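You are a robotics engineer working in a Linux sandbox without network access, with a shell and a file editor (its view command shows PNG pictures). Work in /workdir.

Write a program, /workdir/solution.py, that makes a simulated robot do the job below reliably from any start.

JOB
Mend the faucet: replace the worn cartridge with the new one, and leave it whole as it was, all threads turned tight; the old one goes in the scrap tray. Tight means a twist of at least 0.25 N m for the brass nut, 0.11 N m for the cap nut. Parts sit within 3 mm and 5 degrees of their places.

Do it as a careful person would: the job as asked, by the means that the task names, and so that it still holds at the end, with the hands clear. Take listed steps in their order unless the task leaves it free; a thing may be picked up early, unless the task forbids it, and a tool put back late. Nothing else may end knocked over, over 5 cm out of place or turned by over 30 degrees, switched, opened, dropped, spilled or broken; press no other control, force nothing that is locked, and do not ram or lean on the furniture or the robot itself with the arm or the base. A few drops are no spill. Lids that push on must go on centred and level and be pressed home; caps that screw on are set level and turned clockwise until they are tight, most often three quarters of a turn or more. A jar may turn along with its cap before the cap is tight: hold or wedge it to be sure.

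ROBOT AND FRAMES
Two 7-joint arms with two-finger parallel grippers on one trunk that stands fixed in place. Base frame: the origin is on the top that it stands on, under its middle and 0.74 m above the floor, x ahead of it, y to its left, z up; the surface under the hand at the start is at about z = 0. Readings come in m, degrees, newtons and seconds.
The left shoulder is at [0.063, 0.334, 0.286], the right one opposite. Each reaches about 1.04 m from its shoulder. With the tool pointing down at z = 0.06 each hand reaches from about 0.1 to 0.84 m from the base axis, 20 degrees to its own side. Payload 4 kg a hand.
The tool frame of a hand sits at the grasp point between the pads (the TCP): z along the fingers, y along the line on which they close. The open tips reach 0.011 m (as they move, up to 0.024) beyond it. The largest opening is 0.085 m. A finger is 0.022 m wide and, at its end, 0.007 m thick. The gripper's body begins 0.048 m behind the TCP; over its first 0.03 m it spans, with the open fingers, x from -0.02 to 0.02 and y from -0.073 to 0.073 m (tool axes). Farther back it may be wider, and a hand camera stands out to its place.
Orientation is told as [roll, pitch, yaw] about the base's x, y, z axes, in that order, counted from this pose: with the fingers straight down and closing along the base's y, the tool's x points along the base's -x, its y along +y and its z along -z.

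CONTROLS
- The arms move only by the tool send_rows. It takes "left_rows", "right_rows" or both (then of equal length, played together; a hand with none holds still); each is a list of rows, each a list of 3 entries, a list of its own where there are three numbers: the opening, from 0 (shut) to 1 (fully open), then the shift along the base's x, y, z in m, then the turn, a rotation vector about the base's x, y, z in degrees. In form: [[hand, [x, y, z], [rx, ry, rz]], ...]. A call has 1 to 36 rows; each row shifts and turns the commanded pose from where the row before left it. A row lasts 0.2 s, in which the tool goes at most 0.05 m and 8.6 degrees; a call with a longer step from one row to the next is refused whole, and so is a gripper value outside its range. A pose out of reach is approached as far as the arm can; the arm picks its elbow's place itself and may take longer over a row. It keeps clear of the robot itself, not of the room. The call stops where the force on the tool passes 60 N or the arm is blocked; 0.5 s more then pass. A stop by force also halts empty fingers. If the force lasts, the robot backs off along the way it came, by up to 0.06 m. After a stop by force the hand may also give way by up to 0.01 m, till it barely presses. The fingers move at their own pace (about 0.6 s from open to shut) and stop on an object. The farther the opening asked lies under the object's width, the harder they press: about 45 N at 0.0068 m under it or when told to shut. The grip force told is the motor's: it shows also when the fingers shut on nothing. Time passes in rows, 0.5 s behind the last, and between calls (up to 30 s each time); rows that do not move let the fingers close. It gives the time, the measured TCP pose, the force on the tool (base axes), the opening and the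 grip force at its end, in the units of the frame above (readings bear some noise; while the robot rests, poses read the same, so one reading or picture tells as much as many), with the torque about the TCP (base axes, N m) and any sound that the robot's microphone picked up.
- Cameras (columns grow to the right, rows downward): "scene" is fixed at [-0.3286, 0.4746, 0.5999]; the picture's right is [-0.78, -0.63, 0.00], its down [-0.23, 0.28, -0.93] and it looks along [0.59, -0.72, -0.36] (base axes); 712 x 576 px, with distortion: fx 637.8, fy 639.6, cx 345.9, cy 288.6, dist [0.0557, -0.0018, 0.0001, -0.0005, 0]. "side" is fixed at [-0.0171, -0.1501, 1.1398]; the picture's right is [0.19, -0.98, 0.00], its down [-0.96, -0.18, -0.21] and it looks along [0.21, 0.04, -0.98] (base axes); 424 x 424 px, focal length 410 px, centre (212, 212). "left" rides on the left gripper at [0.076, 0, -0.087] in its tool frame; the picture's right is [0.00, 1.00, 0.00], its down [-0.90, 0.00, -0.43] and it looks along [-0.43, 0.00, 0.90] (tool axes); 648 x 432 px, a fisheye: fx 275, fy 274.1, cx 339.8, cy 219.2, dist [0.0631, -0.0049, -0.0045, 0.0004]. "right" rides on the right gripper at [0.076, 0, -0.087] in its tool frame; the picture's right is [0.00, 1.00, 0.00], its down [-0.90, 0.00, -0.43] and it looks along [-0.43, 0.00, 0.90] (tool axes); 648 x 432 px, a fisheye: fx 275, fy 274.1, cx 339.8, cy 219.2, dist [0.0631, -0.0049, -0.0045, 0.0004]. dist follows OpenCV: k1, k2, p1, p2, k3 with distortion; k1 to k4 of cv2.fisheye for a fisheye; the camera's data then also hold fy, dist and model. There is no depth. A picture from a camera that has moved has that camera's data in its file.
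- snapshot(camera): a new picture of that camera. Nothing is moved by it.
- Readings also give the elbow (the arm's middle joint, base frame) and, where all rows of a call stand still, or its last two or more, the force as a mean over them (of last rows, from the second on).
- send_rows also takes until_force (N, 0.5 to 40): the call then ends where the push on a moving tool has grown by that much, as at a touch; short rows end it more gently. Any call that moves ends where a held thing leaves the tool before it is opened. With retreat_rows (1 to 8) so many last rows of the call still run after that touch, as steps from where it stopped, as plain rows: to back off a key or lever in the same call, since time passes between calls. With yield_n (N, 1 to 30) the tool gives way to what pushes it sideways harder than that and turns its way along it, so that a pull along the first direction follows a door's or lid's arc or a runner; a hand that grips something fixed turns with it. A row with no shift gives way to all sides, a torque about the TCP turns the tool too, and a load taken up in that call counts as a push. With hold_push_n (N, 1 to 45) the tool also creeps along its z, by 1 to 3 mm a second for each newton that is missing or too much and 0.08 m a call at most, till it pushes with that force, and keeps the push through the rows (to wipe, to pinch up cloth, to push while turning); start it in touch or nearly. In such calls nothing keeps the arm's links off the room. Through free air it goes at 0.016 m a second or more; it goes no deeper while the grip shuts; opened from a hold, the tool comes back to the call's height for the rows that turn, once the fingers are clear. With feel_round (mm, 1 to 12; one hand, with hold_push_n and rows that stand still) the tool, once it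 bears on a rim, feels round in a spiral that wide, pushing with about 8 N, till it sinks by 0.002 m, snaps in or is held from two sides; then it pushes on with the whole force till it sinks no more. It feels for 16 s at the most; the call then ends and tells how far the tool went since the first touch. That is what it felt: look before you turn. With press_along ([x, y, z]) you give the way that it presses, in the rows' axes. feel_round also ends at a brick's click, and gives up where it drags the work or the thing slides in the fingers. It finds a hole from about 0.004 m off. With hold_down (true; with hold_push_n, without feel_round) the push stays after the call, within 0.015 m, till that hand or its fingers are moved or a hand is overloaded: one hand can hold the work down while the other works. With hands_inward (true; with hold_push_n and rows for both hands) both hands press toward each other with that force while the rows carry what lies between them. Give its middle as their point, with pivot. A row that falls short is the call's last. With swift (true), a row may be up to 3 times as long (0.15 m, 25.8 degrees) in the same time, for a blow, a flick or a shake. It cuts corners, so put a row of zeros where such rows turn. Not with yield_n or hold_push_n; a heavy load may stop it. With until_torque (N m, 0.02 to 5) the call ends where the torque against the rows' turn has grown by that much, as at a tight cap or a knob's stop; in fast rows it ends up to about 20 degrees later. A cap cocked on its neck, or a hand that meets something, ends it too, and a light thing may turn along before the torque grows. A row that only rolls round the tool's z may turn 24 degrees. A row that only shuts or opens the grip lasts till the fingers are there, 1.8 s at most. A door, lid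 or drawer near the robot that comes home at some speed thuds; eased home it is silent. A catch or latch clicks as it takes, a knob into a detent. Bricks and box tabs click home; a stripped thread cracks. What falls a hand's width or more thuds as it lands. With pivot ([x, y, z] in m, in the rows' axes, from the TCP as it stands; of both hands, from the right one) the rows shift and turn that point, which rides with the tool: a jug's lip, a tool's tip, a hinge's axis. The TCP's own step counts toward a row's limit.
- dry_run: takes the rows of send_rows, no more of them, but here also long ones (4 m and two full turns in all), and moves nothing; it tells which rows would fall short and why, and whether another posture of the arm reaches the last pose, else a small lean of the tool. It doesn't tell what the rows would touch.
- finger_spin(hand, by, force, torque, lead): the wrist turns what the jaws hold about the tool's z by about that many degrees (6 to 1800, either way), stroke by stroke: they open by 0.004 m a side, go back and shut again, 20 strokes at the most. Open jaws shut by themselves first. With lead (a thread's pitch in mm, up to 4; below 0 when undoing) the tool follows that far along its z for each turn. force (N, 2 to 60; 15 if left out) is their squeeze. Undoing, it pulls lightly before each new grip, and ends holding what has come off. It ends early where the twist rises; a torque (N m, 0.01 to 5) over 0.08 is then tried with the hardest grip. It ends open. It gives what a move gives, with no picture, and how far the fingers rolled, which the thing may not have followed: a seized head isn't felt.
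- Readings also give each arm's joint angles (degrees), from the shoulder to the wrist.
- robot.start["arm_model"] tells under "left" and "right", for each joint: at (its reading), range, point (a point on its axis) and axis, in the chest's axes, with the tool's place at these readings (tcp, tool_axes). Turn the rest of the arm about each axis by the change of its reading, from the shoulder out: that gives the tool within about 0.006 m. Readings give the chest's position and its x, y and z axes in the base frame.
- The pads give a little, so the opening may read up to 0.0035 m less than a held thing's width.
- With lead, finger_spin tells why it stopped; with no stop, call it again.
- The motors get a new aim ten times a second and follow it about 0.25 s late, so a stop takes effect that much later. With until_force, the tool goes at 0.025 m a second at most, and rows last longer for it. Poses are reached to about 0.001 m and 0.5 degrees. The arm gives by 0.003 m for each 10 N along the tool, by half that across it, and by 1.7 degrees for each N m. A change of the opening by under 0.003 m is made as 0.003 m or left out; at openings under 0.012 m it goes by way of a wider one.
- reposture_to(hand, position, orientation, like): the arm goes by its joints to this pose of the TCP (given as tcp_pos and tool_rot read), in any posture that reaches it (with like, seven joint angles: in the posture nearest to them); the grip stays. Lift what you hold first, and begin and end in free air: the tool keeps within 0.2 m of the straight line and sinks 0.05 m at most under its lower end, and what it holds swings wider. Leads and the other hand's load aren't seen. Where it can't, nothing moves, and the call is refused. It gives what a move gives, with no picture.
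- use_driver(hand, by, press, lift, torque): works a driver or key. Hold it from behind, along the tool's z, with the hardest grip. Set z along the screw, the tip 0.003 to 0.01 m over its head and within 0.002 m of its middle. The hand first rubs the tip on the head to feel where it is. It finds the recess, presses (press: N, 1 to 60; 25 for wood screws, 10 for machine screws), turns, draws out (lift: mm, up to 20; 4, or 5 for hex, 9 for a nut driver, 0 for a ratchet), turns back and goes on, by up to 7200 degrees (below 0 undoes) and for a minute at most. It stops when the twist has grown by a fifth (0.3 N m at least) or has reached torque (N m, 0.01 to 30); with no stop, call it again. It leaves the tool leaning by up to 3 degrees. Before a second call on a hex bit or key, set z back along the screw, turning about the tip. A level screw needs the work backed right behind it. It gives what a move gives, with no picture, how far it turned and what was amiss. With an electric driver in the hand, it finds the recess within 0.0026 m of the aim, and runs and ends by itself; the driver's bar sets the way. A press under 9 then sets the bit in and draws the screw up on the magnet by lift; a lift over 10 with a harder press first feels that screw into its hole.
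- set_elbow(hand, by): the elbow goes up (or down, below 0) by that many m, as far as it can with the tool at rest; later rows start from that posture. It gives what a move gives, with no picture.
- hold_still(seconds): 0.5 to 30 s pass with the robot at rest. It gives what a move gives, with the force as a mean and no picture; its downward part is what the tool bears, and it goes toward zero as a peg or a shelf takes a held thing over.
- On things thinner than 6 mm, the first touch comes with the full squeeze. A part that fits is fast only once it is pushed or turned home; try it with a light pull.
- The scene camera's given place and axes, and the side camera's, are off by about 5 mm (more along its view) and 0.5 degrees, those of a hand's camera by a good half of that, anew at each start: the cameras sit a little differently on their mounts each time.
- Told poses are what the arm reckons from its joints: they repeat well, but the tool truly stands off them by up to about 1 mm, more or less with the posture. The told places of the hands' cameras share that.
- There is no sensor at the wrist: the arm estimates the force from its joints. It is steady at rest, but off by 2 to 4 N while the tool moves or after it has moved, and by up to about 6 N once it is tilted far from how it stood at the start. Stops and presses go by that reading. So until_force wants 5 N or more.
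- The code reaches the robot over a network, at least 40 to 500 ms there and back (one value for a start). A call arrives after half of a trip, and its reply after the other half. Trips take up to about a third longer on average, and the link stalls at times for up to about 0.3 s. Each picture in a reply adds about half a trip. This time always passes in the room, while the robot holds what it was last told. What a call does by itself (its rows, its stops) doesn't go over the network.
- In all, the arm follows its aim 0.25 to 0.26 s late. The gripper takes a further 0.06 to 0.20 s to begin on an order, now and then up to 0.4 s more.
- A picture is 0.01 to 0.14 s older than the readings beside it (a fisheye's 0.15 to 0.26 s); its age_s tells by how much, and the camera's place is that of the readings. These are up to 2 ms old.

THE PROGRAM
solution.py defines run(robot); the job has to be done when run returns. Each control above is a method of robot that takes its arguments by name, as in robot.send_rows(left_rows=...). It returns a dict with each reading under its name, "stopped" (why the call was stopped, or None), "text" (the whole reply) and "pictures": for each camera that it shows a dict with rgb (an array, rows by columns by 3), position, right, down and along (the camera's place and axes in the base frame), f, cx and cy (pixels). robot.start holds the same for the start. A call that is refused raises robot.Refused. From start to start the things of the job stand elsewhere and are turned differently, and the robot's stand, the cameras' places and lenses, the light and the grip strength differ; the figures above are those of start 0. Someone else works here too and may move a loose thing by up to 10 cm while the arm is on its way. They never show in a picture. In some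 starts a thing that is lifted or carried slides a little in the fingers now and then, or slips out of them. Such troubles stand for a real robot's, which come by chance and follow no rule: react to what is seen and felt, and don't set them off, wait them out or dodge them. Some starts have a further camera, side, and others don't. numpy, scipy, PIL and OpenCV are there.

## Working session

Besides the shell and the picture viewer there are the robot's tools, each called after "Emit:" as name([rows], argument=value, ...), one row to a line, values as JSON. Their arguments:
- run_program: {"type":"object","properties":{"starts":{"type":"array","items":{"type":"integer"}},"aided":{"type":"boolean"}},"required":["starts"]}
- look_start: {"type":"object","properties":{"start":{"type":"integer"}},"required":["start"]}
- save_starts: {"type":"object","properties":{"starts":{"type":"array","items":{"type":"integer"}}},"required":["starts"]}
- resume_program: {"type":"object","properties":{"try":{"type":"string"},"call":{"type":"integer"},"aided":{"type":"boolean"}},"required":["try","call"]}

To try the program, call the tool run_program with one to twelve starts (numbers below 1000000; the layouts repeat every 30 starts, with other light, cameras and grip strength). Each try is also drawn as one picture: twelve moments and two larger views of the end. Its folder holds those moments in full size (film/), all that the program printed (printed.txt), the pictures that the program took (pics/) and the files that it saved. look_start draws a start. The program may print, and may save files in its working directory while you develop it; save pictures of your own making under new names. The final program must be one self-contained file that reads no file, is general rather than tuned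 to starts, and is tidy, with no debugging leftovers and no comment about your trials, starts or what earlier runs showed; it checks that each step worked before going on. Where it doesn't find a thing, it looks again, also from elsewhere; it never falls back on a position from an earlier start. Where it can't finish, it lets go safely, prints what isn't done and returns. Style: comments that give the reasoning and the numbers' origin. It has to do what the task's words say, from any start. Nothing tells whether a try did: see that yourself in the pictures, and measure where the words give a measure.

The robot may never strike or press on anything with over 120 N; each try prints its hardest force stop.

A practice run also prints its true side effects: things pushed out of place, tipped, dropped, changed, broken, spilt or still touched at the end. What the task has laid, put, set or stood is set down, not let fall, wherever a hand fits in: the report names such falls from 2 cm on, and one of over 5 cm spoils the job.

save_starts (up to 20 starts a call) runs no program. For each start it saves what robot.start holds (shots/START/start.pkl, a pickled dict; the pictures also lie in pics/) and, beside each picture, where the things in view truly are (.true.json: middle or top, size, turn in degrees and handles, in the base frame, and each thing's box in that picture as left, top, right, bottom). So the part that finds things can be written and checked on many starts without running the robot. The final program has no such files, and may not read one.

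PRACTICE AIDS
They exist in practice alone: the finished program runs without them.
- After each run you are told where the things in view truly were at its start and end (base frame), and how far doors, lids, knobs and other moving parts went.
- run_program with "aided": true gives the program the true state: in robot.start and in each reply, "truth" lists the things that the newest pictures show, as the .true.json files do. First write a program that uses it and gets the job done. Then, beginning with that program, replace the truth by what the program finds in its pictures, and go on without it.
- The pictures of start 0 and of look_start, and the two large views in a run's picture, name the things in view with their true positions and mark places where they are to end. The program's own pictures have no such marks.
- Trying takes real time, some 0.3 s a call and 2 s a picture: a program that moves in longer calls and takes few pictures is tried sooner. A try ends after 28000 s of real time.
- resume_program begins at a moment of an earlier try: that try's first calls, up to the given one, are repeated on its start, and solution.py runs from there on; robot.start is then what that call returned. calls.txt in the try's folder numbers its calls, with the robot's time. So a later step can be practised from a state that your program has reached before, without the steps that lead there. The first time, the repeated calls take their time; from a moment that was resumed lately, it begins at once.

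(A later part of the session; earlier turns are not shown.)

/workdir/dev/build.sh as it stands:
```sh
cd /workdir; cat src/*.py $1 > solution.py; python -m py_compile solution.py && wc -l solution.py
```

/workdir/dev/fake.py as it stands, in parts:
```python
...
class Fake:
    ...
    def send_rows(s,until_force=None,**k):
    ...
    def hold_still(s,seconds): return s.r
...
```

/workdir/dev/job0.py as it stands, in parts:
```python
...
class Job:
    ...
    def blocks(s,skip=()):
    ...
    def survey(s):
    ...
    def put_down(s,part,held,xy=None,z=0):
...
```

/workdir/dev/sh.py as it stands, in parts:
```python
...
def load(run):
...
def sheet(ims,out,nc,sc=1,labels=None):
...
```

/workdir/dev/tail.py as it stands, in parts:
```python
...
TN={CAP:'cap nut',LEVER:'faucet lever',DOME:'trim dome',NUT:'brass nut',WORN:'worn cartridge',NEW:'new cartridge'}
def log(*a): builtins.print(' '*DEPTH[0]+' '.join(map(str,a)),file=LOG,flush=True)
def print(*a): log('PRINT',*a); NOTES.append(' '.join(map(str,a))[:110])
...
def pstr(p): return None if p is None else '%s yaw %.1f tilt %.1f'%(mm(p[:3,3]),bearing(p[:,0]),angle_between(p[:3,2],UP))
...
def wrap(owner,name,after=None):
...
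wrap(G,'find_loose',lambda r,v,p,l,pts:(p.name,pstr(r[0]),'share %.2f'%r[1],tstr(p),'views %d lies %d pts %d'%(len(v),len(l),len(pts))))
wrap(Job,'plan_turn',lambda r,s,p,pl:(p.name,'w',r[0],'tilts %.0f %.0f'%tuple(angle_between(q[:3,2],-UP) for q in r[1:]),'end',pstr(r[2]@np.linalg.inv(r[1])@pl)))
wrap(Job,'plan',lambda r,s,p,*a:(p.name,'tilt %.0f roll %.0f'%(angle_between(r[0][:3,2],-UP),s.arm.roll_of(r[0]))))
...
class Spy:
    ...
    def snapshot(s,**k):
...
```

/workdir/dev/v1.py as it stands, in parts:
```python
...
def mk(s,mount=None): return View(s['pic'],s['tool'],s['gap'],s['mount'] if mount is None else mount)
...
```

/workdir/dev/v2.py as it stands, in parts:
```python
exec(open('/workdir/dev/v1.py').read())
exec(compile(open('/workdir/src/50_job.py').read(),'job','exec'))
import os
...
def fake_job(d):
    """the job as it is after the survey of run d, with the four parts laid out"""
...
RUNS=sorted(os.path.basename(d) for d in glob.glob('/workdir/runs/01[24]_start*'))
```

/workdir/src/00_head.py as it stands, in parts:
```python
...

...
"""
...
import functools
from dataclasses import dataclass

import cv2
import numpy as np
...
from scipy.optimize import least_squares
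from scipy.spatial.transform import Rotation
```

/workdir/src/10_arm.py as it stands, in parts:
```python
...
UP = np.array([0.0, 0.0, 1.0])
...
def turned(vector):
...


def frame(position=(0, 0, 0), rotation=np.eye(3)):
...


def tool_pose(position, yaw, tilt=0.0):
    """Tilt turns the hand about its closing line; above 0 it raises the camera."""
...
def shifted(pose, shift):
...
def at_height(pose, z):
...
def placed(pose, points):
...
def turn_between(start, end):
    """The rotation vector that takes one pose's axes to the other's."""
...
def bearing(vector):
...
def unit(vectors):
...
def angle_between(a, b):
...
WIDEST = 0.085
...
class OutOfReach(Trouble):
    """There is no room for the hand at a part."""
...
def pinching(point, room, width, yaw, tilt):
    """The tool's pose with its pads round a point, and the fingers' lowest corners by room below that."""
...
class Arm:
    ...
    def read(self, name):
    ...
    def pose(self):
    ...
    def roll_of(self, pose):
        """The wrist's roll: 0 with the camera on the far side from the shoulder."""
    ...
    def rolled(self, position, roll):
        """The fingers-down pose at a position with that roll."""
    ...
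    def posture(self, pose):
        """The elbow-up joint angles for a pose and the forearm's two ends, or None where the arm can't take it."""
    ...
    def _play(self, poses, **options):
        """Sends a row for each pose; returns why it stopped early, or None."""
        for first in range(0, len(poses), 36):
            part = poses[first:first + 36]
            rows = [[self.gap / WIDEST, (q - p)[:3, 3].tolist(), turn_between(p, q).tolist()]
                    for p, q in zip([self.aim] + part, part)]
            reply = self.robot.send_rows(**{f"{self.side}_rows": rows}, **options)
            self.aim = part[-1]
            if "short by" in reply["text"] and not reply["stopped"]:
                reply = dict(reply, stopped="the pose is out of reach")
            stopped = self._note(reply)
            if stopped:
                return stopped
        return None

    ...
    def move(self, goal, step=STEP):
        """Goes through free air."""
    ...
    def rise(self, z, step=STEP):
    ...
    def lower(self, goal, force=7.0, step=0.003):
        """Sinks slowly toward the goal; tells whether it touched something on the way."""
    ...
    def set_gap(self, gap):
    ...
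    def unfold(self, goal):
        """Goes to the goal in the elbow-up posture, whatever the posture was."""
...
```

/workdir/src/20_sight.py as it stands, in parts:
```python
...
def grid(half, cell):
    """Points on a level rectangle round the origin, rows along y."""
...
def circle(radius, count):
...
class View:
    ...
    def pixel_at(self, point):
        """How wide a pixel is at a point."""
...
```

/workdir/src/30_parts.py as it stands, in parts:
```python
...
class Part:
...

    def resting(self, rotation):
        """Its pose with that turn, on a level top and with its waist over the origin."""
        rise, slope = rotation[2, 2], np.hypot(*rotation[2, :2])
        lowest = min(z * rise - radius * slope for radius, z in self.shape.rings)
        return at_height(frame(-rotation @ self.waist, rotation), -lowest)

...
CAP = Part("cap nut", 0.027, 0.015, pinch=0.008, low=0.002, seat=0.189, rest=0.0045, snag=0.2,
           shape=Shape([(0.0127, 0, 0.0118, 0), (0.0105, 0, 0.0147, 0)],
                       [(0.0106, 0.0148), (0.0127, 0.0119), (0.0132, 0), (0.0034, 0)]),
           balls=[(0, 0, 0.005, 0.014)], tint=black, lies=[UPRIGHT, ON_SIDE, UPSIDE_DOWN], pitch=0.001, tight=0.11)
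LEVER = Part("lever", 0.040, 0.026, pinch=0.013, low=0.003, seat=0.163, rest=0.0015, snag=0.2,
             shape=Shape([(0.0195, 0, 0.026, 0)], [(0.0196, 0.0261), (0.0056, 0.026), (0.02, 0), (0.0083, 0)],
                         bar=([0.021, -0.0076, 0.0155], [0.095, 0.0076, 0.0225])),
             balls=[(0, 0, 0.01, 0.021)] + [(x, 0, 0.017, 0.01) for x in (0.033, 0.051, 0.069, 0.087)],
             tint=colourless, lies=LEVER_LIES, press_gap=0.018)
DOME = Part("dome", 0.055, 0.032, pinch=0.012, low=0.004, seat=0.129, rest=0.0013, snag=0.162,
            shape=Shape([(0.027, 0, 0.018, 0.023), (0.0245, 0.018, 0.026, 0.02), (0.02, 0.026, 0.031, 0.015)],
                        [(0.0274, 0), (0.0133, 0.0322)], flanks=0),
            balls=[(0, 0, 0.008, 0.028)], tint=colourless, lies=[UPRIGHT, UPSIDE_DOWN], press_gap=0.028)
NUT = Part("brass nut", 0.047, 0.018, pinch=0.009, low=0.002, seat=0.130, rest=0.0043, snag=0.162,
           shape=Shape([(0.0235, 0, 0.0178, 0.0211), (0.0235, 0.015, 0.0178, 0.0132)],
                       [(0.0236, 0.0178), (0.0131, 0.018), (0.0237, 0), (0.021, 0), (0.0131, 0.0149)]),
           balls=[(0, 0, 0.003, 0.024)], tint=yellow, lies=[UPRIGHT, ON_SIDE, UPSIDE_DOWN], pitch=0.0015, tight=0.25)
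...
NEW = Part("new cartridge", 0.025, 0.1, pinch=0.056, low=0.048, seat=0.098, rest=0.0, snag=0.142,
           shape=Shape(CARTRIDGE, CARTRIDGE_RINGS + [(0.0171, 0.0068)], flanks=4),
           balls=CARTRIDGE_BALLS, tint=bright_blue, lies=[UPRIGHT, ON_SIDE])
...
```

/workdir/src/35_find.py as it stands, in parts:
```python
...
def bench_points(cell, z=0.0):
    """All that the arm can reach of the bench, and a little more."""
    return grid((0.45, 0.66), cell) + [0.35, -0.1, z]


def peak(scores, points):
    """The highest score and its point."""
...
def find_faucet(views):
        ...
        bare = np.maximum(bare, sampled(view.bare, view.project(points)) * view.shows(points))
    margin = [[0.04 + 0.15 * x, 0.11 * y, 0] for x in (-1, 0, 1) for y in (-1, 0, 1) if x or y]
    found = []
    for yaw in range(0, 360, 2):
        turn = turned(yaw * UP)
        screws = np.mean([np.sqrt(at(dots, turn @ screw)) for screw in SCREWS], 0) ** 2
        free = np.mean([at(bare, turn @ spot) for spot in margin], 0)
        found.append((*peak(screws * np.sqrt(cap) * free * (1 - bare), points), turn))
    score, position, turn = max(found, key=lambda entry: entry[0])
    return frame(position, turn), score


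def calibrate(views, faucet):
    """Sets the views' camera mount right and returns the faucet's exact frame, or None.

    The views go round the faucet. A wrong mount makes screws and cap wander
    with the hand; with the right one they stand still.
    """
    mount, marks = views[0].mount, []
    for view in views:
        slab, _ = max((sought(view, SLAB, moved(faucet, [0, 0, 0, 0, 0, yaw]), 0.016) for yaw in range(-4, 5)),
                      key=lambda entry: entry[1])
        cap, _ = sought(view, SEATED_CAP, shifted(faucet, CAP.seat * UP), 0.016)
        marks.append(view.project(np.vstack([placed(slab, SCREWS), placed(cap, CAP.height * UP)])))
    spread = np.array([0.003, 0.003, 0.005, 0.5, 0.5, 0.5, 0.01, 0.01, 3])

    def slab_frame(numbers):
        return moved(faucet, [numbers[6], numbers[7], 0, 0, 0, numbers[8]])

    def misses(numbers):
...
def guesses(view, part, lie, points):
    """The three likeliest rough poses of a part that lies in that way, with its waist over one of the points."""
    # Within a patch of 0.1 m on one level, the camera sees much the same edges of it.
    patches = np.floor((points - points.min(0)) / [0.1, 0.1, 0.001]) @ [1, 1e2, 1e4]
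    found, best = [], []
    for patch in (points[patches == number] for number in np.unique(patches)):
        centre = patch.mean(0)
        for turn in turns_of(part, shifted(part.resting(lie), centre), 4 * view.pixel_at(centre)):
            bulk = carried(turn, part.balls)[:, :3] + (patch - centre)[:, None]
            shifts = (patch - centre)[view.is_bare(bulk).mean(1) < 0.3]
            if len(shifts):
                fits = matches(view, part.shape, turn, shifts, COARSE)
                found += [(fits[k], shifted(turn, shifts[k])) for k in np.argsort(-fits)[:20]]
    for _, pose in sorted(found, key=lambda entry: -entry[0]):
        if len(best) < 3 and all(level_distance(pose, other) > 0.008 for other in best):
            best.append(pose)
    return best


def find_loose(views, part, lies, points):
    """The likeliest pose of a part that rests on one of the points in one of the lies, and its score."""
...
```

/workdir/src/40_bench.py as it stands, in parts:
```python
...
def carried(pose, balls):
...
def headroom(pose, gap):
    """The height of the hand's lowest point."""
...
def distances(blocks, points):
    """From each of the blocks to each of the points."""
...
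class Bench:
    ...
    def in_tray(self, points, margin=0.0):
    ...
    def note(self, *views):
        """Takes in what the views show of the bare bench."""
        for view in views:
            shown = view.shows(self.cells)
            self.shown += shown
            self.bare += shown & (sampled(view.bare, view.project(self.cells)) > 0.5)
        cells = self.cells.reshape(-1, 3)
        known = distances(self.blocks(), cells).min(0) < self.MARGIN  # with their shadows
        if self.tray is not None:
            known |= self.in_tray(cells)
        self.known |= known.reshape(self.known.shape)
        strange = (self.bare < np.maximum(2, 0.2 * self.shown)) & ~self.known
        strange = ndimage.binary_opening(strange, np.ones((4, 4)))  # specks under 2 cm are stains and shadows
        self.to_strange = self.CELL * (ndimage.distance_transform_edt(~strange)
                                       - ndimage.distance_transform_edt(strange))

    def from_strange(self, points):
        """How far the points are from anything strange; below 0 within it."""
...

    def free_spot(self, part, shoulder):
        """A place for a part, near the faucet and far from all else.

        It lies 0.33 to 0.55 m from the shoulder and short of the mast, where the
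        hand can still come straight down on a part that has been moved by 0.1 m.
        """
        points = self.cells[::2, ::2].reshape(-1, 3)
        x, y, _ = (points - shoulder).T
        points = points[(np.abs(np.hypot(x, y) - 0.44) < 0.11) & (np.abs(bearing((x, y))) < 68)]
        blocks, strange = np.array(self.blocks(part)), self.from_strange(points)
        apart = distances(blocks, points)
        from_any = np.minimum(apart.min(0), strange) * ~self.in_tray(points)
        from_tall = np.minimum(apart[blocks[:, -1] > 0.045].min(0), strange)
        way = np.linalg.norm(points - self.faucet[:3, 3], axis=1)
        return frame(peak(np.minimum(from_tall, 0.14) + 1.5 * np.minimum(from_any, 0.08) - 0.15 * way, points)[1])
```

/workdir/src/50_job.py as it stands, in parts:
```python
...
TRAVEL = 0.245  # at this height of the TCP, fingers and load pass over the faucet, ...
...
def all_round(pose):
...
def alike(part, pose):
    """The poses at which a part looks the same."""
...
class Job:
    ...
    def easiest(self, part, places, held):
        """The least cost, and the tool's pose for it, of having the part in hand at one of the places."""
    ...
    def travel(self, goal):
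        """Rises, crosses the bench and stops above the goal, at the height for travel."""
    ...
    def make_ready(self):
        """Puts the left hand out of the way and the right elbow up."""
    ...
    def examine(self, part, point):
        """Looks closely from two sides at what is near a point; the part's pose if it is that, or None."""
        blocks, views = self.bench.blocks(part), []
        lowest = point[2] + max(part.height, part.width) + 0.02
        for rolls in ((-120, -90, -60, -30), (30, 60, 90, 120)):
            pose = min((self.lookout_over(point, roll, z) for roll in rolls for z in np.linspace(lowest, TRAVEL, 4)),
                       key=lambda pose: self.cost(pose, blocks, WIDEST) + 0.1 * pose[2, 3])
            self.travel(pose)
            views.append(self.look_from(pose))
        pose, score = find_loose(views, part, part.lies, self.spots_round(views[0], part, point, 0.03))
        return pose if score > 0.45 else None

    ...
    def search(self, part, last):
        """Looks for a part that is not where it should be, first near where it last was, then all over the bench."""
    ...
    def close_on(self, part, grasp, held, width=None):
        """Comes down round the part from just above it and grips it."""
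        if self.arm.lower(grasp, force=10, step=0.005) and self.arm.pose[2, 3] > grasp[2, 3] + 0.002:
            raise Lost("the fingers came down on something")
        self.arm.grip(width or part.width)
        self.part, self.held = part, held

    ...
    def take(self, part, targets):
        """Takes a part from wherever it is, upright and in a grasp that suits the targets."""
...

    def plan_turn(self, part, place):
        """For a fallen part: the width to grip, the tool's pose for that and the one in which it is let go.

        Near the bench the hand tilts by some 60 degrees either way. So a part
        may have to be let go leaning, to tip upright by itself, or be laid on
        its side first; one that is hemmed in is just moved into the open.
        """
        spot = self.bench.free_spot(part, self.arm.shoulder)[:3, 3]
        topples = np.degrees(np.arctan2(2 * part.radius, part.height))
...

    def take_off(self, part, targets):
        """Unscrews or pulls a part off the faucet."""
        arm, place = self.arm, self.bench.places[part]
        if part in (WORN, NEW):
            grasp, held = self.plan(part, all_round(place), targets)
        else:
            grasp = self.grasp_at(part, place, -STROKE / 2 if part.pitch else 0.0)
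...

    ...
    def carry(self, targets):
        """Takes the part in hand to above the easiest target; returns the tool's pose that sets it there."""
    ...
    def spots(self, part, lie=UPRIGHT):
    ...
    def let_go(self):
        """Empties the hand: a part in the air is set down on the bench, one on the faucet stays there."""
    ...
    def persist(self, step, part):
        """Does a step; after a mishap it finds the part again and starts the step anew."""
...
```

```bash
cd /workdir; python - <<'E'
p='src/50_job.py'; s=open(p).read()
old=s[s.index('    def plan_turn('):s.index('    def take_off(')]
new='''    def plan_turn(self, part, place, look_ahead=True):
        """For a fallen part: the cost of standing it up, the tool's pose to grip it and the one to let it go in.

        Near the bench the hand tilts by some 60 degrees either way, and not in
        every direction. So a part is let go leaning, to tip upright by itself;
        where that can't be done at once, it is first laid the way that suits.
        """
        spot = self.bench.free_spot(part, self.arm.shoulder)
        across, width = part.grip_across(place)
        waist, grips = placed(place, part.waist), []
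        room = min(placed(part.resting(place[:3, :3]), part.waist)[2] - 0.002, 0.012)
        for yaw in bearing(across) + np.array([-90, 90]):
            for tilt in range(-54, 67, 12):
                held = np.linalg.inv(pinching(waist, room, width, yaw, tilt)) @ place
                cost, grasp = self.easiest(part, alike(part, place), held)
                if grasp is not None and headroom(grasp, width + 0.02) > 0.002:
                    grips.append((cost, grasp, held))

        def best_to(ends, onward):
            best = (1.0, None, None)
            for taking, grasp, held in grips:
                lowest = min(headroom(ends[0] @ np.linalg.inv(held), gap) for gap in (width, width + 0.02))
                fall = max(0.002 - lowest, 0)
                if fall < 0.019 and taking + onward + 2 * fall < best[0]:
                    leaving, goal = self.easiest(part, [shifted(end, fall * UP) for end in ends], held)
                    best = min(best, (taking + onward + 2 * fall + leaving, grasp, goal), key=first)
            return best

        topples = np.degrees(np.arctan2(2 * part.radius, part.height))
        hinge = unit(np.cross(place[2, :3] + [0.01, 0, 0], UP))  # round which it has fallen, in its own frame
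        plans = [best_to(all_round(spot @ part.resting(turned(lean * hinge))), 0.001 * lean)
                 for lean in range(0, int(topples) - 5, 10)]
        if look_ahead and min(plans, key=first)[0] > 0.15:
            for lie in (lie for lie in part.lies if lie[2, 2] < 0.5):
                for end in all_round(spot @ part.resting(lie))[::3]:
                    if best_to([end], 0)[0] < 1:
                        plans.append(best_to([end], 0.1 + self.plan_turn(part, end, look_ahead=False)[0]))
        return min(plans, key=first)

    def turn_over(self, part):
        """Brings a fallen part upright, or nearer to that, and finds it again."""
        arm, place = self.arm, self.bench.places[part]
        _, grasp, goal = self.plan_turn(part, place)
        if grasp is None:
            raise OutOfReach("the hand can't stand it up as it lies")
        _, width = part.grip_across(place)
        arm.gap = width + 0.02
        self.travel(grasp)
        arm.move(shifted(grasp, 0.05 * UP), step=0.03)
        self.close_on(part, grasp, np.linalg.inv(grasp) @ place, width)
        self.travel(goal)
        arm.move(shifted(goal, 0.04 * UP), step=0.03)
        arm.lower(goal, step=0.004)
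        arm.set_gap(width + 0.02)
        arm.move(arm.aim @ frame([0, 0, -0.05]), step=0.01)
        self.bench.places[part] = self.search(part, goal)

'''
s=s.replace(old,new)
s=s.replace('self.arm.pose[2, 3] > grasp[2, 3] + 0.002:','self.arm.pose[2, 3] > grasp[2, 3] + 0.004:')
s=s.replace('key=lambda entry: entry[0]','key=first')
open(p,'w').write(s)
p='src/35_find.py'; s=open(p).read()
s=s.replace('key=lambda entry: entry[0]','key=first').replace('key=lambda entry: entry[1]','key=second')
s=s.replace('sorted(found, key=lambda entry: -entry[0])','sorted(found, key=first, reverse=True)')
open(p,'w').write(s)
p='src/00_head.py'; s=open(p).read()
s=s.replace('from dataclasses import dataclass\n','from dataclasses import dataclass\nfrom operator import itemgetter\n')
s=s.replace('import Rotation\n','import Rotation\n\nfirst, second = itemgetter(0), itemgetter(1)\n')
open(p,'w').write(s)
p='src/10_arm.py'; s=open(p).read()
s=s.replace('''        for first in range(0, len(poses), 36):
            part = poses[first:first + 36]
            rows = [[self.gap / WIDEST, (q - p)[:3, 3].tolist(), turn_between(p, q).tolist()]
                    for p, q in zip([self.aim] + part, part)]
            reply = self.robot.send_rows(**{f"{self.side}_rows": rows}, **options)
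            self.aim = part[-1]''','''        for batch in (poses[k:k + 36] for k in range(0, len(poses), 36)):
            rows = [[self.gap / WIDEST, (q - p)[:3, 3].tolist(), turn_between(p, q).tolist()]
                    for p, q in zip([self.aim] + batch, batch)]
            reply = self.robot.send_rows(**{f"{self.side}_rows": rows}, **options)
            self.aim = batch[-1]''')
open(p,'w').write(s)
p='src/30_parts.py'; s=open(p).read()
s=s.replace('''    def resting(self, rotation):''','''    def grip_across(self, pose):
        """The level line along which the fingers shut on it when it has fallen, and its width there."""
        if abs(pose[2, 1]) > 0.5:  # a lever on its side: only the hub's faces are free
            return pose[:3, 2], self.height
        return pose[:3, 1], 2 * self.radius

    def resting(self, rotation):''')
open(p,'w').write(s)
E
cat > dev/t_turn.py <<'E'
exec(open('/workdir/dev/v2.py').read())
from multiprocessing import Pool
CASES=[(CAP,1),(CAP,2),(NUT,1),(NUT,2),(DOME,1),(NEW,1),(LEVER,2),(LEVER,3),(LEVER,4)]
if len(sys.argv)>1: CASES=[CASES[int(k)] for k in sys.argv[1]]
def one(d):
    job=fake_job(d); b=job.bench; rng=np.random.default_rng(int(d.split('start')[1])); out=[]
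    for part,k in CASES:
        keep=b.places[part]
        for rep in range(2):
            while True:
                f=rng.uniform(0.1,1); c=b.faucet[:3,3]*(1-f)+keep[:3,3]*[f,f,0]+[*rng.normal(0,0.06,2),0]
                place=frame(c,turned(rng.uniform(0,360)*UP))@part.resting(part.lies[k]); B=carried(place,part.balls)
                if (distances(b.blocks(part),B*[1,1,0,1])-B[:,3]).min()>0 and b.from_strange(B).min()>0.01 and not b.in_tray(B[:,:3]).any(): break
            steps=[]; t0=time.time()
            for n in range(4):
                b.places[part]=place
                cost,grasp,goal=job.plan_turn(part,place)
                if grasp is None: steps.append('X'); break
                end=goal@np.linalg.inv(grasp)@place; lean=angle_between(end[:3,2],UP); fall=end[2,3]-part.resting(end[:3,:3])[2,3]
                steps.append('%.0f>%.0f:%.0f%s'%(*[angle_between(q[:3,2],-UP)*np.sign(q[2,0]+1e-9) for q in (grasp,goal)],lean,'+%.0f'%(fall*1e3) if fall>5e-4 else ''))
                if lean<80: break
                place=shifted(end,-fall*UP)
            out.append((part.name,k,tuple(steps),time.time()-t0))
        b.places[part]=keep
    return out
if __name__=='__main__':
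    from collections import Counter
    R=sum(Pool(2).map(one,RUNS[::2]),[])
    for key in sorted({r[:2] for r in R}):
        A=[r for r in R if r[:2]==key]
        print(key,'ok %d/%d'%(sum(r[2][-1]!='X' and len(r[2])<4 for r in A),len(A)),'t max %.0f'%max(r[3] for r in A),' | '.join('%dx %s'%(n,' '.join(s)) for s,n in Counter(r[2] for r in A).most_common(6)))
E
time python dev/t_turn.py
```

```text
('brass nut', 1) ok 22/24 t max 8 2x -18>42:30 | 2x -54>26:10 | 2x X | 1x -18>-48:60 | 1x -6>-46:50 | 1x -18>32:40
('brass nut', 2) ok 16/24 t max 10 8x X | 5x 54>-66:60+15 | 3x 42>-48:90 6>31:60 | 1x -42>48:90 30>-40:20 | 1x -42>48:90 -6>-30:60 | 1x -42>48:90 6>30:60
('cap nut', 1) ok 18/24 t max 4 6x X | 3x 6>56:40+3 | 2x 6>-44:40+3 | 2x -42>28:20+1 | 2x 18>-42:30+3 | 1x -30>40:20+3
('cap nut', 2) ok 20/24 t max 8 4x X | 3x -54>36:90 6>40:50+11 | 3x 42>-48:90 -6>-40:50+11 | 2x -54>36:90 6>50:40+14 | 2x 54>-36:90 -42>38:10+4 | 2x -54>76:50+13
('dome', 1) ok 6/24 t max 7 18x X | 2x 66>-64:50+12 | 2x -54>76:50+3 | 2x -6>-6:180 -54>76:50+3
('lever', 2) ok 6/24 t max 1 18x X | 2x 6>6:180+1 66>-64:50+13 | 1x 6>6:180+1 -54>76:50+5 | 1x -6>-6:180+1 -54>76:50+5 | 1x -6>-6:180+1 66>-64:50+13 | 1x 66>-64:50+13
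('lever', 3) ok 20/24 t max 1 9x -6>-40:50+5 | 5x 6>40:50+5 | 4x X | 3x 6>50:40+9 | 1x -18>-43:50+4 | 1x 18>43:50+4
('lever', 4) ok 22/24 t max 3 9x -6>-40:50+5 | 6x 6>40:50+5 | 2x X | 2x 18>43:50+4 | 1x -18>-43:50+4 | 1x -42>-56:50+4
('new cartridge', 1) ok 18/24 t max 3 6x X | 6x -6>-6:90 30>-50:10 | 2x -42>38:10 | 1x -42>-42:90 -30>60:0 | 1x -42>-42:90 18>-62:10+10 | 1x 6>6:90 18>-62:10+10
real	3m48.507s
user	6m37.685s
sys	0m2.092s
```

```bash
cd /workdir; cat > dev/t_turn2.py <<'E'
exec(open('/workdir/dev/v2.py').read())
for d in RUNS[:12:2]:
    job=fake_job(d); b=job.bench; arm=job.arm; part=DOME
    spot=b.free_spot(part,arm.shoulder); off=spot[:3,3]-arm.shoulder
    print(d,'spot',spot[:2,3],'d %.2f bearing %.0f'%(np.hypot(*off[:2]),bearing(off)))
    blocks=b.blocks(part)
    for tilt in (-64,-54,66,76):
        o=''
        for yaw in range(0,360,15):
            p=tool_pose(spot[:3,3]+[0,0,0.04],yaw,tilt)
            if abs(arm.roll_of(p))>150: o+='r'
            elif arm.posture(p) is None: o+='k'
            elif job.cost(p,blocks,0.075)>=1: o+='B'
            elif job.cost(at_height(p,TRAVEL),blocks,0.075)>=1: o+='T'
            else: o+=str(min(9,int(job.cost(p,blocks,0.075)*20)))
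        print('   ',tilt,o)
E
python dev/t_turn2.py
```

```text
012_start30 spot [ 0.27 -0.59] d 0.33 bearing -51
    -64 BBBBBBBBBBBBBBBBBBkrrrrk
    -54 0000444TTBBB1BBBB0krrrrk
    66 kkkkkkkkkkkkkkkkkkkrrrrk
    76 kkkkkkTkkkkTkkkkkkkrrrrk
012_start34 spot [ 0.2  -0.63] d 0.33 bearing -65
    -64 BBBBBBBBBBBBBBBBBkrrrrkB
    -54 000444TTTBBB1BBB0krrrrk0
    66 kkkkkTkkkkkTkkkkkkrrrrkk
    76 kkkkkTkkkkTTkkkkkkrrrrkk
012_start39 spot [0.33 0.  ] d 0.43 bearing 51
    -64 BBrrrrBBBBBBBkkkkkkBBBBB
    -54 BkrrrrBB2444TTTkTTTBBBBB
    66 kkrrrrkkkkkkkkkkkkkkkkkk
    76 kkrrrrkkkkkkkBkkkkBkkkkk
012_start44 spot [0.23 0.09] d 0.45 bearing 68
    -64 BBBrrrrBBBBBBBkkkkkkBBBB
    -54 BBkrrrrk02444TTkkkkTBBBB
    66 TTkrrrrkBBBkkkkkkkkkkkk4
    76 TkkrrrrkkBkkkkkkkkkkkkkk
012_start50 spot [ 0.43 -0.28] d 0.37 bearing 8
    -64 rrrBBBBBBBBBkkBBBBBBBBBr
    -54 rrrk133210TTTTTTBB0BB0kr
    66 rrrkkkkkkkTkkkkTkkkkkkkr
    76 rrrkkkkkkkTkkkkTkkkkkkkr
012_start53 spot [ 0.46 -0.2 ] d 0.42 bearing 18
    -64 rrrrBBBBBBBkkkkkBBBBBBBk
    -54 rrrrB00144TTTTTTT4444BBk
    66 rrrrkkkkkkkkkkkkkkkkkkkk
    76 rrrrkkkkkkkBkkkkkkkkkkkk
```

```bash
cd /workdir; cat > dev/e11.py <<'E'

def run(robot):
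    job=Job(robot); arm=job.arm; job.make_ready()
    def show(tag): print(tag,np.round(arm.read('joint angles')).astype(int).tolist(),np.round((arm.pose-arm.aim)[:3,3]*1e3).tolist(),np.round(turn_between(arm.aim,arm.pose)).tolist(),'t',arm.reply['t'],end=' | ')
    for pos,pre,dyaw in (([0.48,-0.33,0.42],0,0),([0.3,-0.62,0.42],120,0),([0.4,0.0,0.42],-120,0),([0.6,-0.3,0.42],0,7),([0.48,-0.33,0.42],0,30),([0.48,-0.33,0.42],0,-60)):
        try:
            arm.move(arm.rolled(pos,pre)); up=arm.rolled(pos,dyaw); arm.move(up); show('up')
            for t in (45,80):
                arm.move(up@frame(rotation=turned([0,t,0]))); show(t)
            print('cam z',arm.aim[2,0],end=' ')
            arm.move(up); show('back')
        except Trouble as e:
            show('FAIL '+str(e)[:60]); arm.unfold(arm.rolled(pos,0))
        print()
E
sh dev/build.sh dev/e11.py
```

```text
1656 solution.py
```

Emit:
run_program(starts=[7])

```text
start 7: the program ran to its end; ended at 104 s after 34 calls; force stops 0; side effects: none; picture: runs/019_start7/film.png
truly, at the start (base frame, m): new cartridge middle [0.217, -0.103, 0.05], turned 168.0 degrees; trim dome middle [0.325, -0.1, 0.145], turned -90.0 degrees; faucet lever middle [0.325, -0.062, 0.176], turned -90.0 degrees; cap nut middle [0.325, -0.1, 0.197], turned -90.0 degrees; scrap top [0.319, -0.324, 0.004], turned -156.0 degrees; leaflet middle [0.62, 0.212, 0.133], turned -90.0 degrees; scrap tray middle [0.319, -0.324, 0.016], turned -156.0 degrees
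truly, at the end (base frame, m): new cartridge middle [0.217, -0.103, 0.05], turned 168.0 degrees; trim dome middle [0.325, -0.1, 0.145], turned -90.0 degrees; faucet lever middle [0.325, -0.062, 0.176], turned -90.0 degrees; cap nut middle [0.325, -0.1, 0.197], turned -90.0 degrees; scrap top [0.319, -0.324, 0.004], turned -156.0 degrees; scrap tray middle [0.319, -0.324, 0.016], turned -156.0 degrees; supply hose carton middle [0.7, -0.37, 0.038], turned -85.0 degrees
up [2, 15, 3, 68, -1, 97, 1] [-0.0, -0.0, 0.0] [0.0, 0.0, 0.0] t 19.8 | 45 [1, -15, 1, 115, 1, 35, 0] [-0.0, -1.0, 0.0] [-0.0, 0.0, -0.0] t 21.8 | FAIL the right arm was stopped: the pose is out of reach [-2, -18, -1, 145, 3, -22, -3] [0.0, 0.0, 0.0] [0.0, 0.0, 0.0] t 23.6 | 
up [-80, 12, -38, 75, 7, 95, -7] [-0.0, -0.0, -0.0] [0.0, -0.0, -0.0] t 37.0 | 45 [-85, -23, -18, 118, -26, 42, 27] [-0.0, 0.0, -1.0] [-0.0, -0.0, -0.0] t 39.0 | FAIL the right arm was stopped: the pose is out of reach [-38, -29, 6, 145, -44, -12, 44] [0.0, 0.0, 0.0] [0.0, 0.0, 0.0] t 40.9 | 
up [22, 28, -44, 55, 20, 103, -14] [0.0, 0.0, 0.0] [-0.0, 0.0, 0.0] t 55.4 | 45 [-4, -9, -40, 108, -18, 34, 18] [0.0, 0.0, 0.0] [0.0, -0.0, 0.0] t 57.4 | 80 [102, -12, 50, 144, -16, -39, 20] [-0.0, 1.0, -0.0] [0.0, 0.0, -0.0] t 60.5 | cam z 0.9847877184765913 back [36, 24, -15, 56, 6, 101, -4] [0.0, -0.0, 0.0] [0.0, 0.0, -0.0] t 65.5 | 
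up [2, 35, -4, 36, 2, 109, 6] [-0.0, 0.0, 0.0] [0.0, -0.0, 0.0] t 69.2 | 45 [-9, 3, -7, 100, -15, 35, 21] [-0.0, -0.0, 0.0] [0.0, 0.0, 0.0] t 71.5 | 80 [-10, 4, -5, 134, -156, 40, 164] [0.0, 0.0, -0.0] [-0.0, -0.0, -0.0] t 75.2 | cam z 0.9848012516000485 back [24, 43, 75, 38, -48, 118, 28] [0.0, -0.0, -0.0] [0.0, -0.0, -0.0] t 82.7 | 
up [45, 25, 76, 70, -24, 102, 54] [0.0, 0.0, -0.0] [0.0, -0.0, -0.0] t 85.8 | 45 [62, -26, 58, 110, 0, 44, 32] [-0.0, 1.0, 0.0] [0.0, 0.0, 0.0] t 88.2 | 80 [71, -54, 66, 139, 5, -5, 44] [0.0, 0.0, -0.0] [-0.0, -0.0, -0.0] t 90.0 | cam z 0.9850206585387625 back [44, 25, 76, 70, -25, 102, 54] [0.0, 1.0, -0.0] [0.0, 0.0, 0.0] t 93.2 | 
up [47, 32, 90, 70, -33, 107, -28] [-0.0, -0.0, 0.0] [0.0, 0.0, -0.0] t 97.2 | 45 [85, 50, 118, 96, -21, 69, -33] [-0.0, -0.0, 0.0] [0.0, 0.0, 0.0] t 99.2 | 80 [90, 79, 120, 114, -22, 43, -41] [-0.0, -0.0, 0.0] [-0.0, 0.0, 0.0] t 101.1 | cam z 0.9848236958099039 back [47, 30, 88, 70, -32, 106, -29] [-0.0, -0.0, -0.0] [-0.0, -0.0, -0.0] t 103.9 |
```

```bash
cd /workdir; cat > dev/t_tilt.py <<'E'
exec(open('/workdir/dev/v2.py').read())
job=fake_job(RUNS[0]); arm=job.arm
print('yaw 180 = camera on far side; columns yaw 0..180 step 7.5')
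for tilt in (-76,-64,-54,-40,40,54,66,76):
    o=[]
    for d in (0.33,0.44,0.5,0.56,0.62):
        r=''
        for yaw in np.arange(0,181,7.5):
            p=tool_pose(arm.shoulder*[1,1,0]+[d,0,0.03],yaw,tilt)
            r+='r' if abs(arm.roll_of(p))>150 else '.' if arm.posture(p) is None else 'T' if arm.posture(at_height(p,TRAVEL)) is None else '#'
        o.append(r[4:])
    print('%3d'%tilt,'  '.join(o))
E
python dev/t_tilt.py
```

```text
yaw 180 = camera on far side; columns yaw 0..180 step 7.5
-76 TT##########TTTT.....  T##########T.........  .#########T..........  .########T...........  ..#######............
-64 ..############TTTTTTT  .###########TTT......  .##########TT........  ..########T..........  .########............
-54 ..###############TTTT  ..###########TTTTT...  ..##########TT.......  .##########T.........  .#########...........
-40 ...##################  ..##############TTTTT  .#############TTTTTTT  .###########TTT......  ##########T..........
 40 .....................  ....########.........  ..T###########.......  ..TTT###########.....  ......T##########....
 54 ..............#......  ....####.............  ...TT######..........  .....T#######........  .......########......
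 66 ..............T......  ...TT#...............  .....T####...........  ......T#####.........  ........#####........
 76 ..............TTT....  .....T.........TT....  ......T##............  .......T###..........  ........#####........
```

```bash
cd /workdir; python - <<'E'
p='src/40_bench.py'; s=open(p).read()
old=s[s.index('    def free_spot('):]
new='''    def free_spot(self, part, shoulder, nearest=0.33, farthest=0.55, room=0.14):
        """A place for a part, near the faucet and with room round it, at that distance from the shoulder.

        By default the hand can still come straight down on it after it has been moved by 0.1 m.
        """
        points = self.cells[::2, ::2].reshape(-1, 3)
        x, y, _ = (points - shoulder).T
        points = points[(np.hypot(x, y) > nearest) & (np.hypot(x, y) < farthest) & (np.abs(bearing((x, y))) < 68)]
        blocks, strange = np.array(self.blocks(part)), self.from_strange(points)
        apart = distances(blocks, points)
        from_any = np.minimum(apart.min(0), strange) * ~self.in_tray(points)
        from_tall = np.minimum(apart[blocks[:, -1] > 0.045].min(0), strange)
        way = np.linalg.norm(points - self.faucet[:3, 3], axis=1)
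        return frame(peak(np.minimum(from_tall, room) + 1.5 * np.minimum(from_any, 0.08) - 0.15 * way, points)[1])
'''
s=s.replace(old,new); open(p,'w').write(s)
p='src/50_job.py'; s=open(p).read()
s=s.replace('''        spot = self.bench.free_spot(part, self.arm.shoulder)
        across''','''        spot = self.bench.free_spot(part, self.arm.shoulder, 0.5, 0.6, room=0.25)  # there the wrist bends farthest
        across''')
open(p,'w').write(s)
E
sed -i "s/if grasp is None: steps.append('X'); break/if grasp is None: steps.append('X'); off=c-job.arm.shoulder; print(d,part.name,k,n,'at',c[:2],'d %.2f b %.0f'%(np.hypot(*off[:2]),bearing(off)),'spot',b.free_spot(part,job.arm.shoulder,0.5,0.6,0.25)[:2,3],'fa %.2f'%level_distance(place,b.faucet)); break/" dev/t_turn.py; time python dev/t_turn.py | sort | cut -c1-200
```

```text
('brass nut', 1) ok 22/24 t max 7 2x -42>-12:60 | 2x -6>-56:40 | 2x -54>-14:50 | 2x X | 1x -18>-58:50+2 | 1x -18>42:30
('brass nut', 2) ok 24/24 t max 10 13x -42>78:60+8 | 3x 54>-66:60+15 | 3x -42>48:90 6>31:60 | 2x -42>48:90 -6>44:40 | 1x 30>-60:90+4 18>34:60 | 1x -30>60:90 -6>64:20
('cap nut', 1) ok 18/24 t max 8 6x X | 3x 6>-34:50+2 | 2x -18>22:50 | 2x 6>46:50+2 | 2x -6>-46:50+2 | 1x -30>50:10+6
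('cap nut', 2) ok 24/24 t max 11 10x -54>76:50+13 | 3x -54>36:90 6>40:50+11 | 2x -54>36:90 18>43:50+11 | 2x 54>-36:90 42>-28:20+1 | 1x 30>-60:90+13 -18>-52:40+14 | 1x 30>-60:90+13 -30>-56:40+14
('dome', 1) ok 20/24 t max 8 15x -54>76:50+3 | 4x X | 2x -6>-6:180 66>-64:50+12 | 2x -6>-6:180 -54>76:50+3 | 1x 66>-64:50+12
('lever', 2) ok 19/24 t max 1 5x X | 5x -54>76:50+5 | 4x -6>-6:180+1 -54>76:50+5 | 4x 6>6:180+1 66>-64:50+13 | 2x -18>-18:180 -54>76:50+5 | 2x 18>18:180 -54>76:50+5
('lever', 3) ok 20/24 t max 5 7x -6>-40:50+5 | 7x 6>40:50+5 | 4x X | 2x -18>-52:40+8 | 2x 18>43:50+4 | 1x 6>50:40+9
('lever', 4) ok 22/24 t max 3 4x -18>-43:50+4 | 4x -6>-40:50+5 | 4x 6>40:50+5 | 2x -18>-52:40+8 | 2x X | 2x -6>-50:40+9
('new cartridge', 1) ok 18/24 t max 3 6x X | 2x -42>48:0 | 2x -18>62:10 | 2x -6>-6:90 -18>72:0 | 2x -6>-6:90 -30>50:10 | 2x -6>-6:90 42>-38:10
012_start30 lever 2 0 at [ 0.45 -0.41] d 0.40 b -11 spot [ 0.32 -0.76] fa 0.27
012_start30 new cartridge 1 0 at [ 0.02 -0.21] d 0.13 b 108 spot [ 0.32 -0.76] fa 0.26
012_start34 cap nut 1 0 at [ 0.11 -0.02] d 0.32 b 82 spot [ 0.37 -0.76] fa 0.19
012_start34 lever 2 0 at [ 0.23 -0.29] d 0.18 b 12 spot [ 0.37 -0.76] fa 0.11
012_start34 lever 3 0 at [ 0.19 -0.39] d 0.15 b -25 spot [ 0.37 -0.76] fa 0.21
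012_start34 lever 4 0 at [ 0.34 -0.51] d 0.33 b -33 spot [ 0.37 -0.76] fa 0.34
012_start39 cap nut 1 0 at [ 0.37 -0.31] d 0.31 b 4 spot [0.28 0.21] fa 0.11
012_start39 lever 2 0 at [ 0.26 -0.05] d 0.35 b 55 spot [0.25 0.14] fa 0.20
012_start39 lever 2 0 at [0.28 0.02] d 0.41 b 58 spot [0.25 0.14] fa 0.27
012_start39 new cartridge 1 0 at [ 0.19 -0.35] d 0.13 b -7 spot [0.28 0.21] fa 0.11
012_start39 new cartridge 1 0 at [ 0.28 -0.42] d 0.24 b -21 spot [0.28 0.21] fa 0.16
012_start44 cap nut 1 0 at [ 0.33 -0.22] d 0.29 b 23 spot [ 0.32 -0.76] fa 0.10
012_start44 lever 3 0 at [ 0.33 -0.47] d 0.31 b -27 spot [ 0.32 -0.76] fa 0.29
012_start50 brass nut 1 0 at [ 0.34 -0.05] d 0.40 b 45 spot [0.46 0.11] fa 0.15
012_start50 cap nut 1 0 at [ 0.26 -0.01] d 0.38 b 58 spot [0.46 0.11] fa 0.12
012_start50 dome 1 0 at [ 0.29 -0.02] d 0.38 b 54 spot [0.46 0.11] fa 0.13
012_start50 dome 1 0 at [ 0.34 -0.05] d 0.39 b 45 spot [0.46 0.11] fa 0.15
012_start50 new cartridge 1 0 at [0.23 0.11] d 0.48 b 69 spot [0.46 0.11] fa 0.09
014_start62 lever 2 0 at [ 0.42 -0.17] d 0.39 b 25 spot [0.38 0.17] fa 0.11
014_start62 lever 4 0 at [ 0.39 -0.23] d 0.35 b 17 spot [0.38 0.17] fa 0.16
014_start65 lever 3 0 at [ 0.41 -0.11] d 0.41 b 31 spot [0.45 0.  ] fa 0.24
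014_start67 brass nut 1 0 at [ 0.3  -0.19] d 0.28 b 30 spot [0.28 0.21] fa 0.10
014_start67 lever 3 0 at [ 0.38 -0.22] d 0.34 b 19 spot [0.28 0.21] fa 0.13
014_start70 cap nut 1 0 at [ 0.33 -0.18] d 0.31 b 30 spot [ 0.32 -0.76] fa 0.11
014_start70 new cartridge 1 0 at [ 0.05 -0.12] d 0.21 b 93 spot [ 0.32 -0.76] fa 0.19
014_start70 new cartridge 1 0 at [ 0.12 -0.11] d 0.23 b 74 spot [ 0.32 -0.76] fa 0.15
014_start72 cap nut 1 0 at [ 0.37 -0.  ] d 0.45 b 47 spot [0.47 0.1 ] fa 0.11
014_start72 dome 1 0 at [ 0.35 -0.09] d 0.38 b 40 spot [0.47 0.1 ] fa 0.19
014_start72 dome 1 0 at [ 0.38 -0.12] d 0.38 b 34 spot [0.47 0.1 ] fa 0.22
real	5m18.138s
user	9m5.843s
sys	0m2.104s
```

```bash
cd /workdir; cat > dev/t_map2.py <<'E'
exec(open('/workdir/dev/v2.py').read())
def bench_points(cell,z=0.0): return grid((0.55,0.85),cell)+[0.35,-0.2,z]
ims=[]
for d in RUNS[::4]:
    job=fake_job(d); b=job.bench
    im=np.dstack([np.clip(b.to_strange*900+60*(b.to_strange>0),0,255)]*3)
    def px(p): return tuple(np.round((np.array(p[:2])-b.cells[0,0,:2])/b.CELL).astype(int).tolist())
    cv2.rectangle(im,px([-0.1,-0.76]),px([0.8,0.56]),(0,255,0),1); cv2.circle(im,px(job.arm.shoulder),4,(255,0,0),-1); cv2.circle(im,px(b.faucet[:3,3]),4,(0,0,255),-1)
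    for part in (CAP,LEVER,DOME,NUT): cv2.circle(im,px(b.places[part][:3,3]),3,(255,255,0),-1)
    cv2.circle(im,px(b.free_spot(DOME,job.arm.shoulder,0.5,0.6,0.25)[:3,3]),3,(255,0,255),-1)
    ims.append(im[::-1])
sheet(ims,'/workdir/tmp/a.png',6,1)
E
python dev/t_map2.py
```

```text
(no output)
```

View /workdir/tmp/a.png

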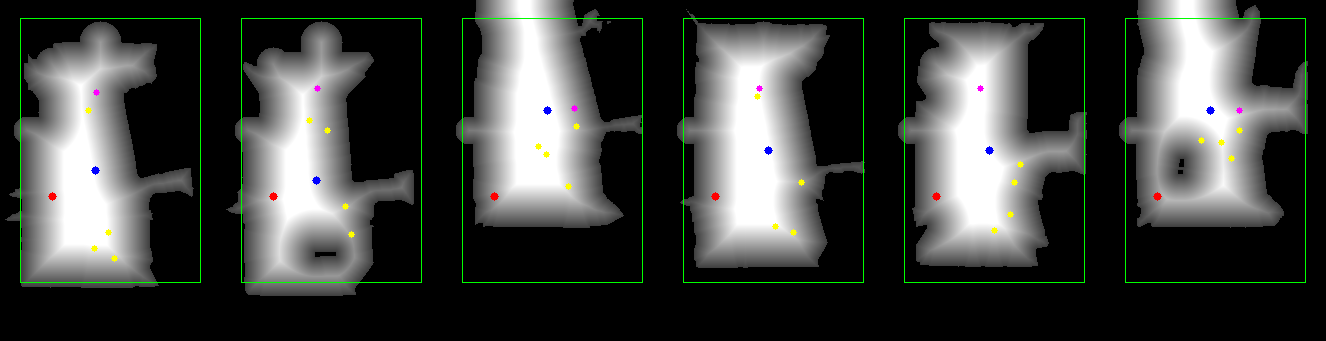

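```bash
cd /workdir; python - <<'E'
p='src/35_find.py'; s=open(p).read()
s=s.replace("return grid((0.45, 0.66), cell) + [0.35, -0.1, z]","return grid((0.45, 0.72), cell) + [0.35, -0.16, z]")
open(p,'w').write(s)
p='src/40_bench.py'; s=open(p).read()
s=s.replace('''stains and shadows
''','''stains and shadows
        strange[[0, -1]] = strange[:, [0, -1]] = True
''')
open(p,'w').write(s)
E
cat > dev/drop3.py <<'E'

# ======== every part is dropped into given lies and has to be stood up again ========
PLAN={7:[(CAP,1),(CAP,2),(LEVER,2),(LEVER,3),(DOME,1)],3:[(CAP,2),(LEVER,4),(LEVER,2),(DOME,1),(NUT,1),(NUT,2)]}
def _run(robot):
    job=Job(robot); job.survey(); arm=job.arm; b=job.bench; rng=np.random.default_rng(int(abs(b.faucet[0,3])*1e7))
    def true_tilt(part):
        robot.snapshot(camera='right'); return TRUTH.get(TN[part],{}).get('tilt')
    for part,count in ((CAP,3),(LEVER,3),(DOME,2),(NUT,2)):
        job.persist(job.remove,part); done=0
        for attempt in range(14):
            if done>=count: break
            try:
                job.take(part,job.spots(part))
                spot=b.free_spot(part,arm.shoulder)
                goal=None
                for k in range(40):
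                    R=turned(rng.uniform(0,360)*UP)@turned([rng.uniform(-50,50),rng.uniform(-60,60),0])
                    _,goal=job.easiest(part,[frame(spot[:3,3]+[0,0,rng.uniform(0.06,0.14)],R)],job.held)
                    if goal is not None and angle_between(R[:,2],UP)>45: break
                job.travel(goal); arm.move(goal); log('DROP',part.name); arm.set_gap(WIDEST); robot.hold_still(seconds=2); arm.rise(TRAVEL)
                tilt=true_tilt(part)
                b.places[part]=job.search(part,goal); seen=angle_between(b.places[part][:3,2],UP)
                if seen<30 and (tilt or 0)<30: continue
                done+=1; NOTES.append('%s %s seen %.0f'%(part.name[:3],tilt,seen))
                job.persist(lambda p:(job.take(p,job.spots(p)),job.put_down(job.carry(job.spots(p)))),part)
                NOTES.append('=>%s'%true_tilt(part))
            except Trouble as e:
                NOTES.append('FAILED %s: %s'%(part.name,e)); job.let_go(); break
    job.let_go()
_to=Job.turn_over
def turn_over(s,part):
    _to(s,part); NOTES.append('T%.0f'%angle_between(s.bench.places[part][:3,2],UP))
Job.turn_over=turn_over
E
python - <<'E'
p='/workdir/dev/tail.py'; s=open(p).read()
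old=[l for l in s.splitlines() if l.startswith("wrap(Job,'plan_turn'")][0]
new='''_pt=Job.plan_turn
def plan_turn(s,p,pl,look_ahead=True):
    t0=time.time(); r=_pt(s,p,pl,look_ahead)
    if look_ahead: log('plan_turn',p.name,'cost %.3f'%r[0],*(() if r[1] is None else ('tilts %.0f %.0f'%tuple(angle_between(q[:3,2],-UP)*np.sign(q[2,0]) for q in r[1:]),'end',pstr(r[2]@np.linalg.inv(r[1])@pl))),'(%.1fs)'%(time.time()-t0))
    return r
Job.plan_turn=plan_turn'''
open(p,'w').write(s.replace(old,new))
E
cat > dev/t_lev.py <<'E'
exec(open('/workdir/dev/v1.py').read())
S=load('018_start7')
for k in (12,19):
    v=mk(S[k]); c=v.tool[:3,3]*[1,1,0]; P=c+grid((0.3,0.3),3*v.pixel_at(c)).reshape(-1,3); t0=time.time()
    p,sc=find_loose([v],LEVER,LEVER.lies,P); print(k,c,p[:3,3],angle_between(p[:3,2],UP),sc,time.time()-t0)
    p,sc=find_loose([v],LEVER,LEVER.lies,P[np.linalg.norm(P-[0.62,-0.38,0],axis=1)<0.1]); print('   near',p[:3,3],angle_between(p[:3,2],UP),sc)
E
python dev/t_lev.py
```

```text
12 [ 0.45 -0.27  0.  ] [ 0.59 -0.34  0.03] 180.0 0.7579245530239787 32.87425947189331
   near [ 0.59 -0.34  0.03] 180.0 0.7581397949750126
19 [ 0.45 -0.27  0.  ] [ 0.59 -0.34  0.  ] 0.0 0.7021324046706898 29.746256589889526
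   near [ 0.59 -0.34  0.03] 180.0 0.699431099841904
```

```bash
cd /workdir; sed -i 's/return pose if score > 0.45 else None/return pose if score > 0.5 else None/' src/50_job.py; sh dev/build.sh "dev/tail.py dev/drop3.py"
```

```text
1750 solution.py
```

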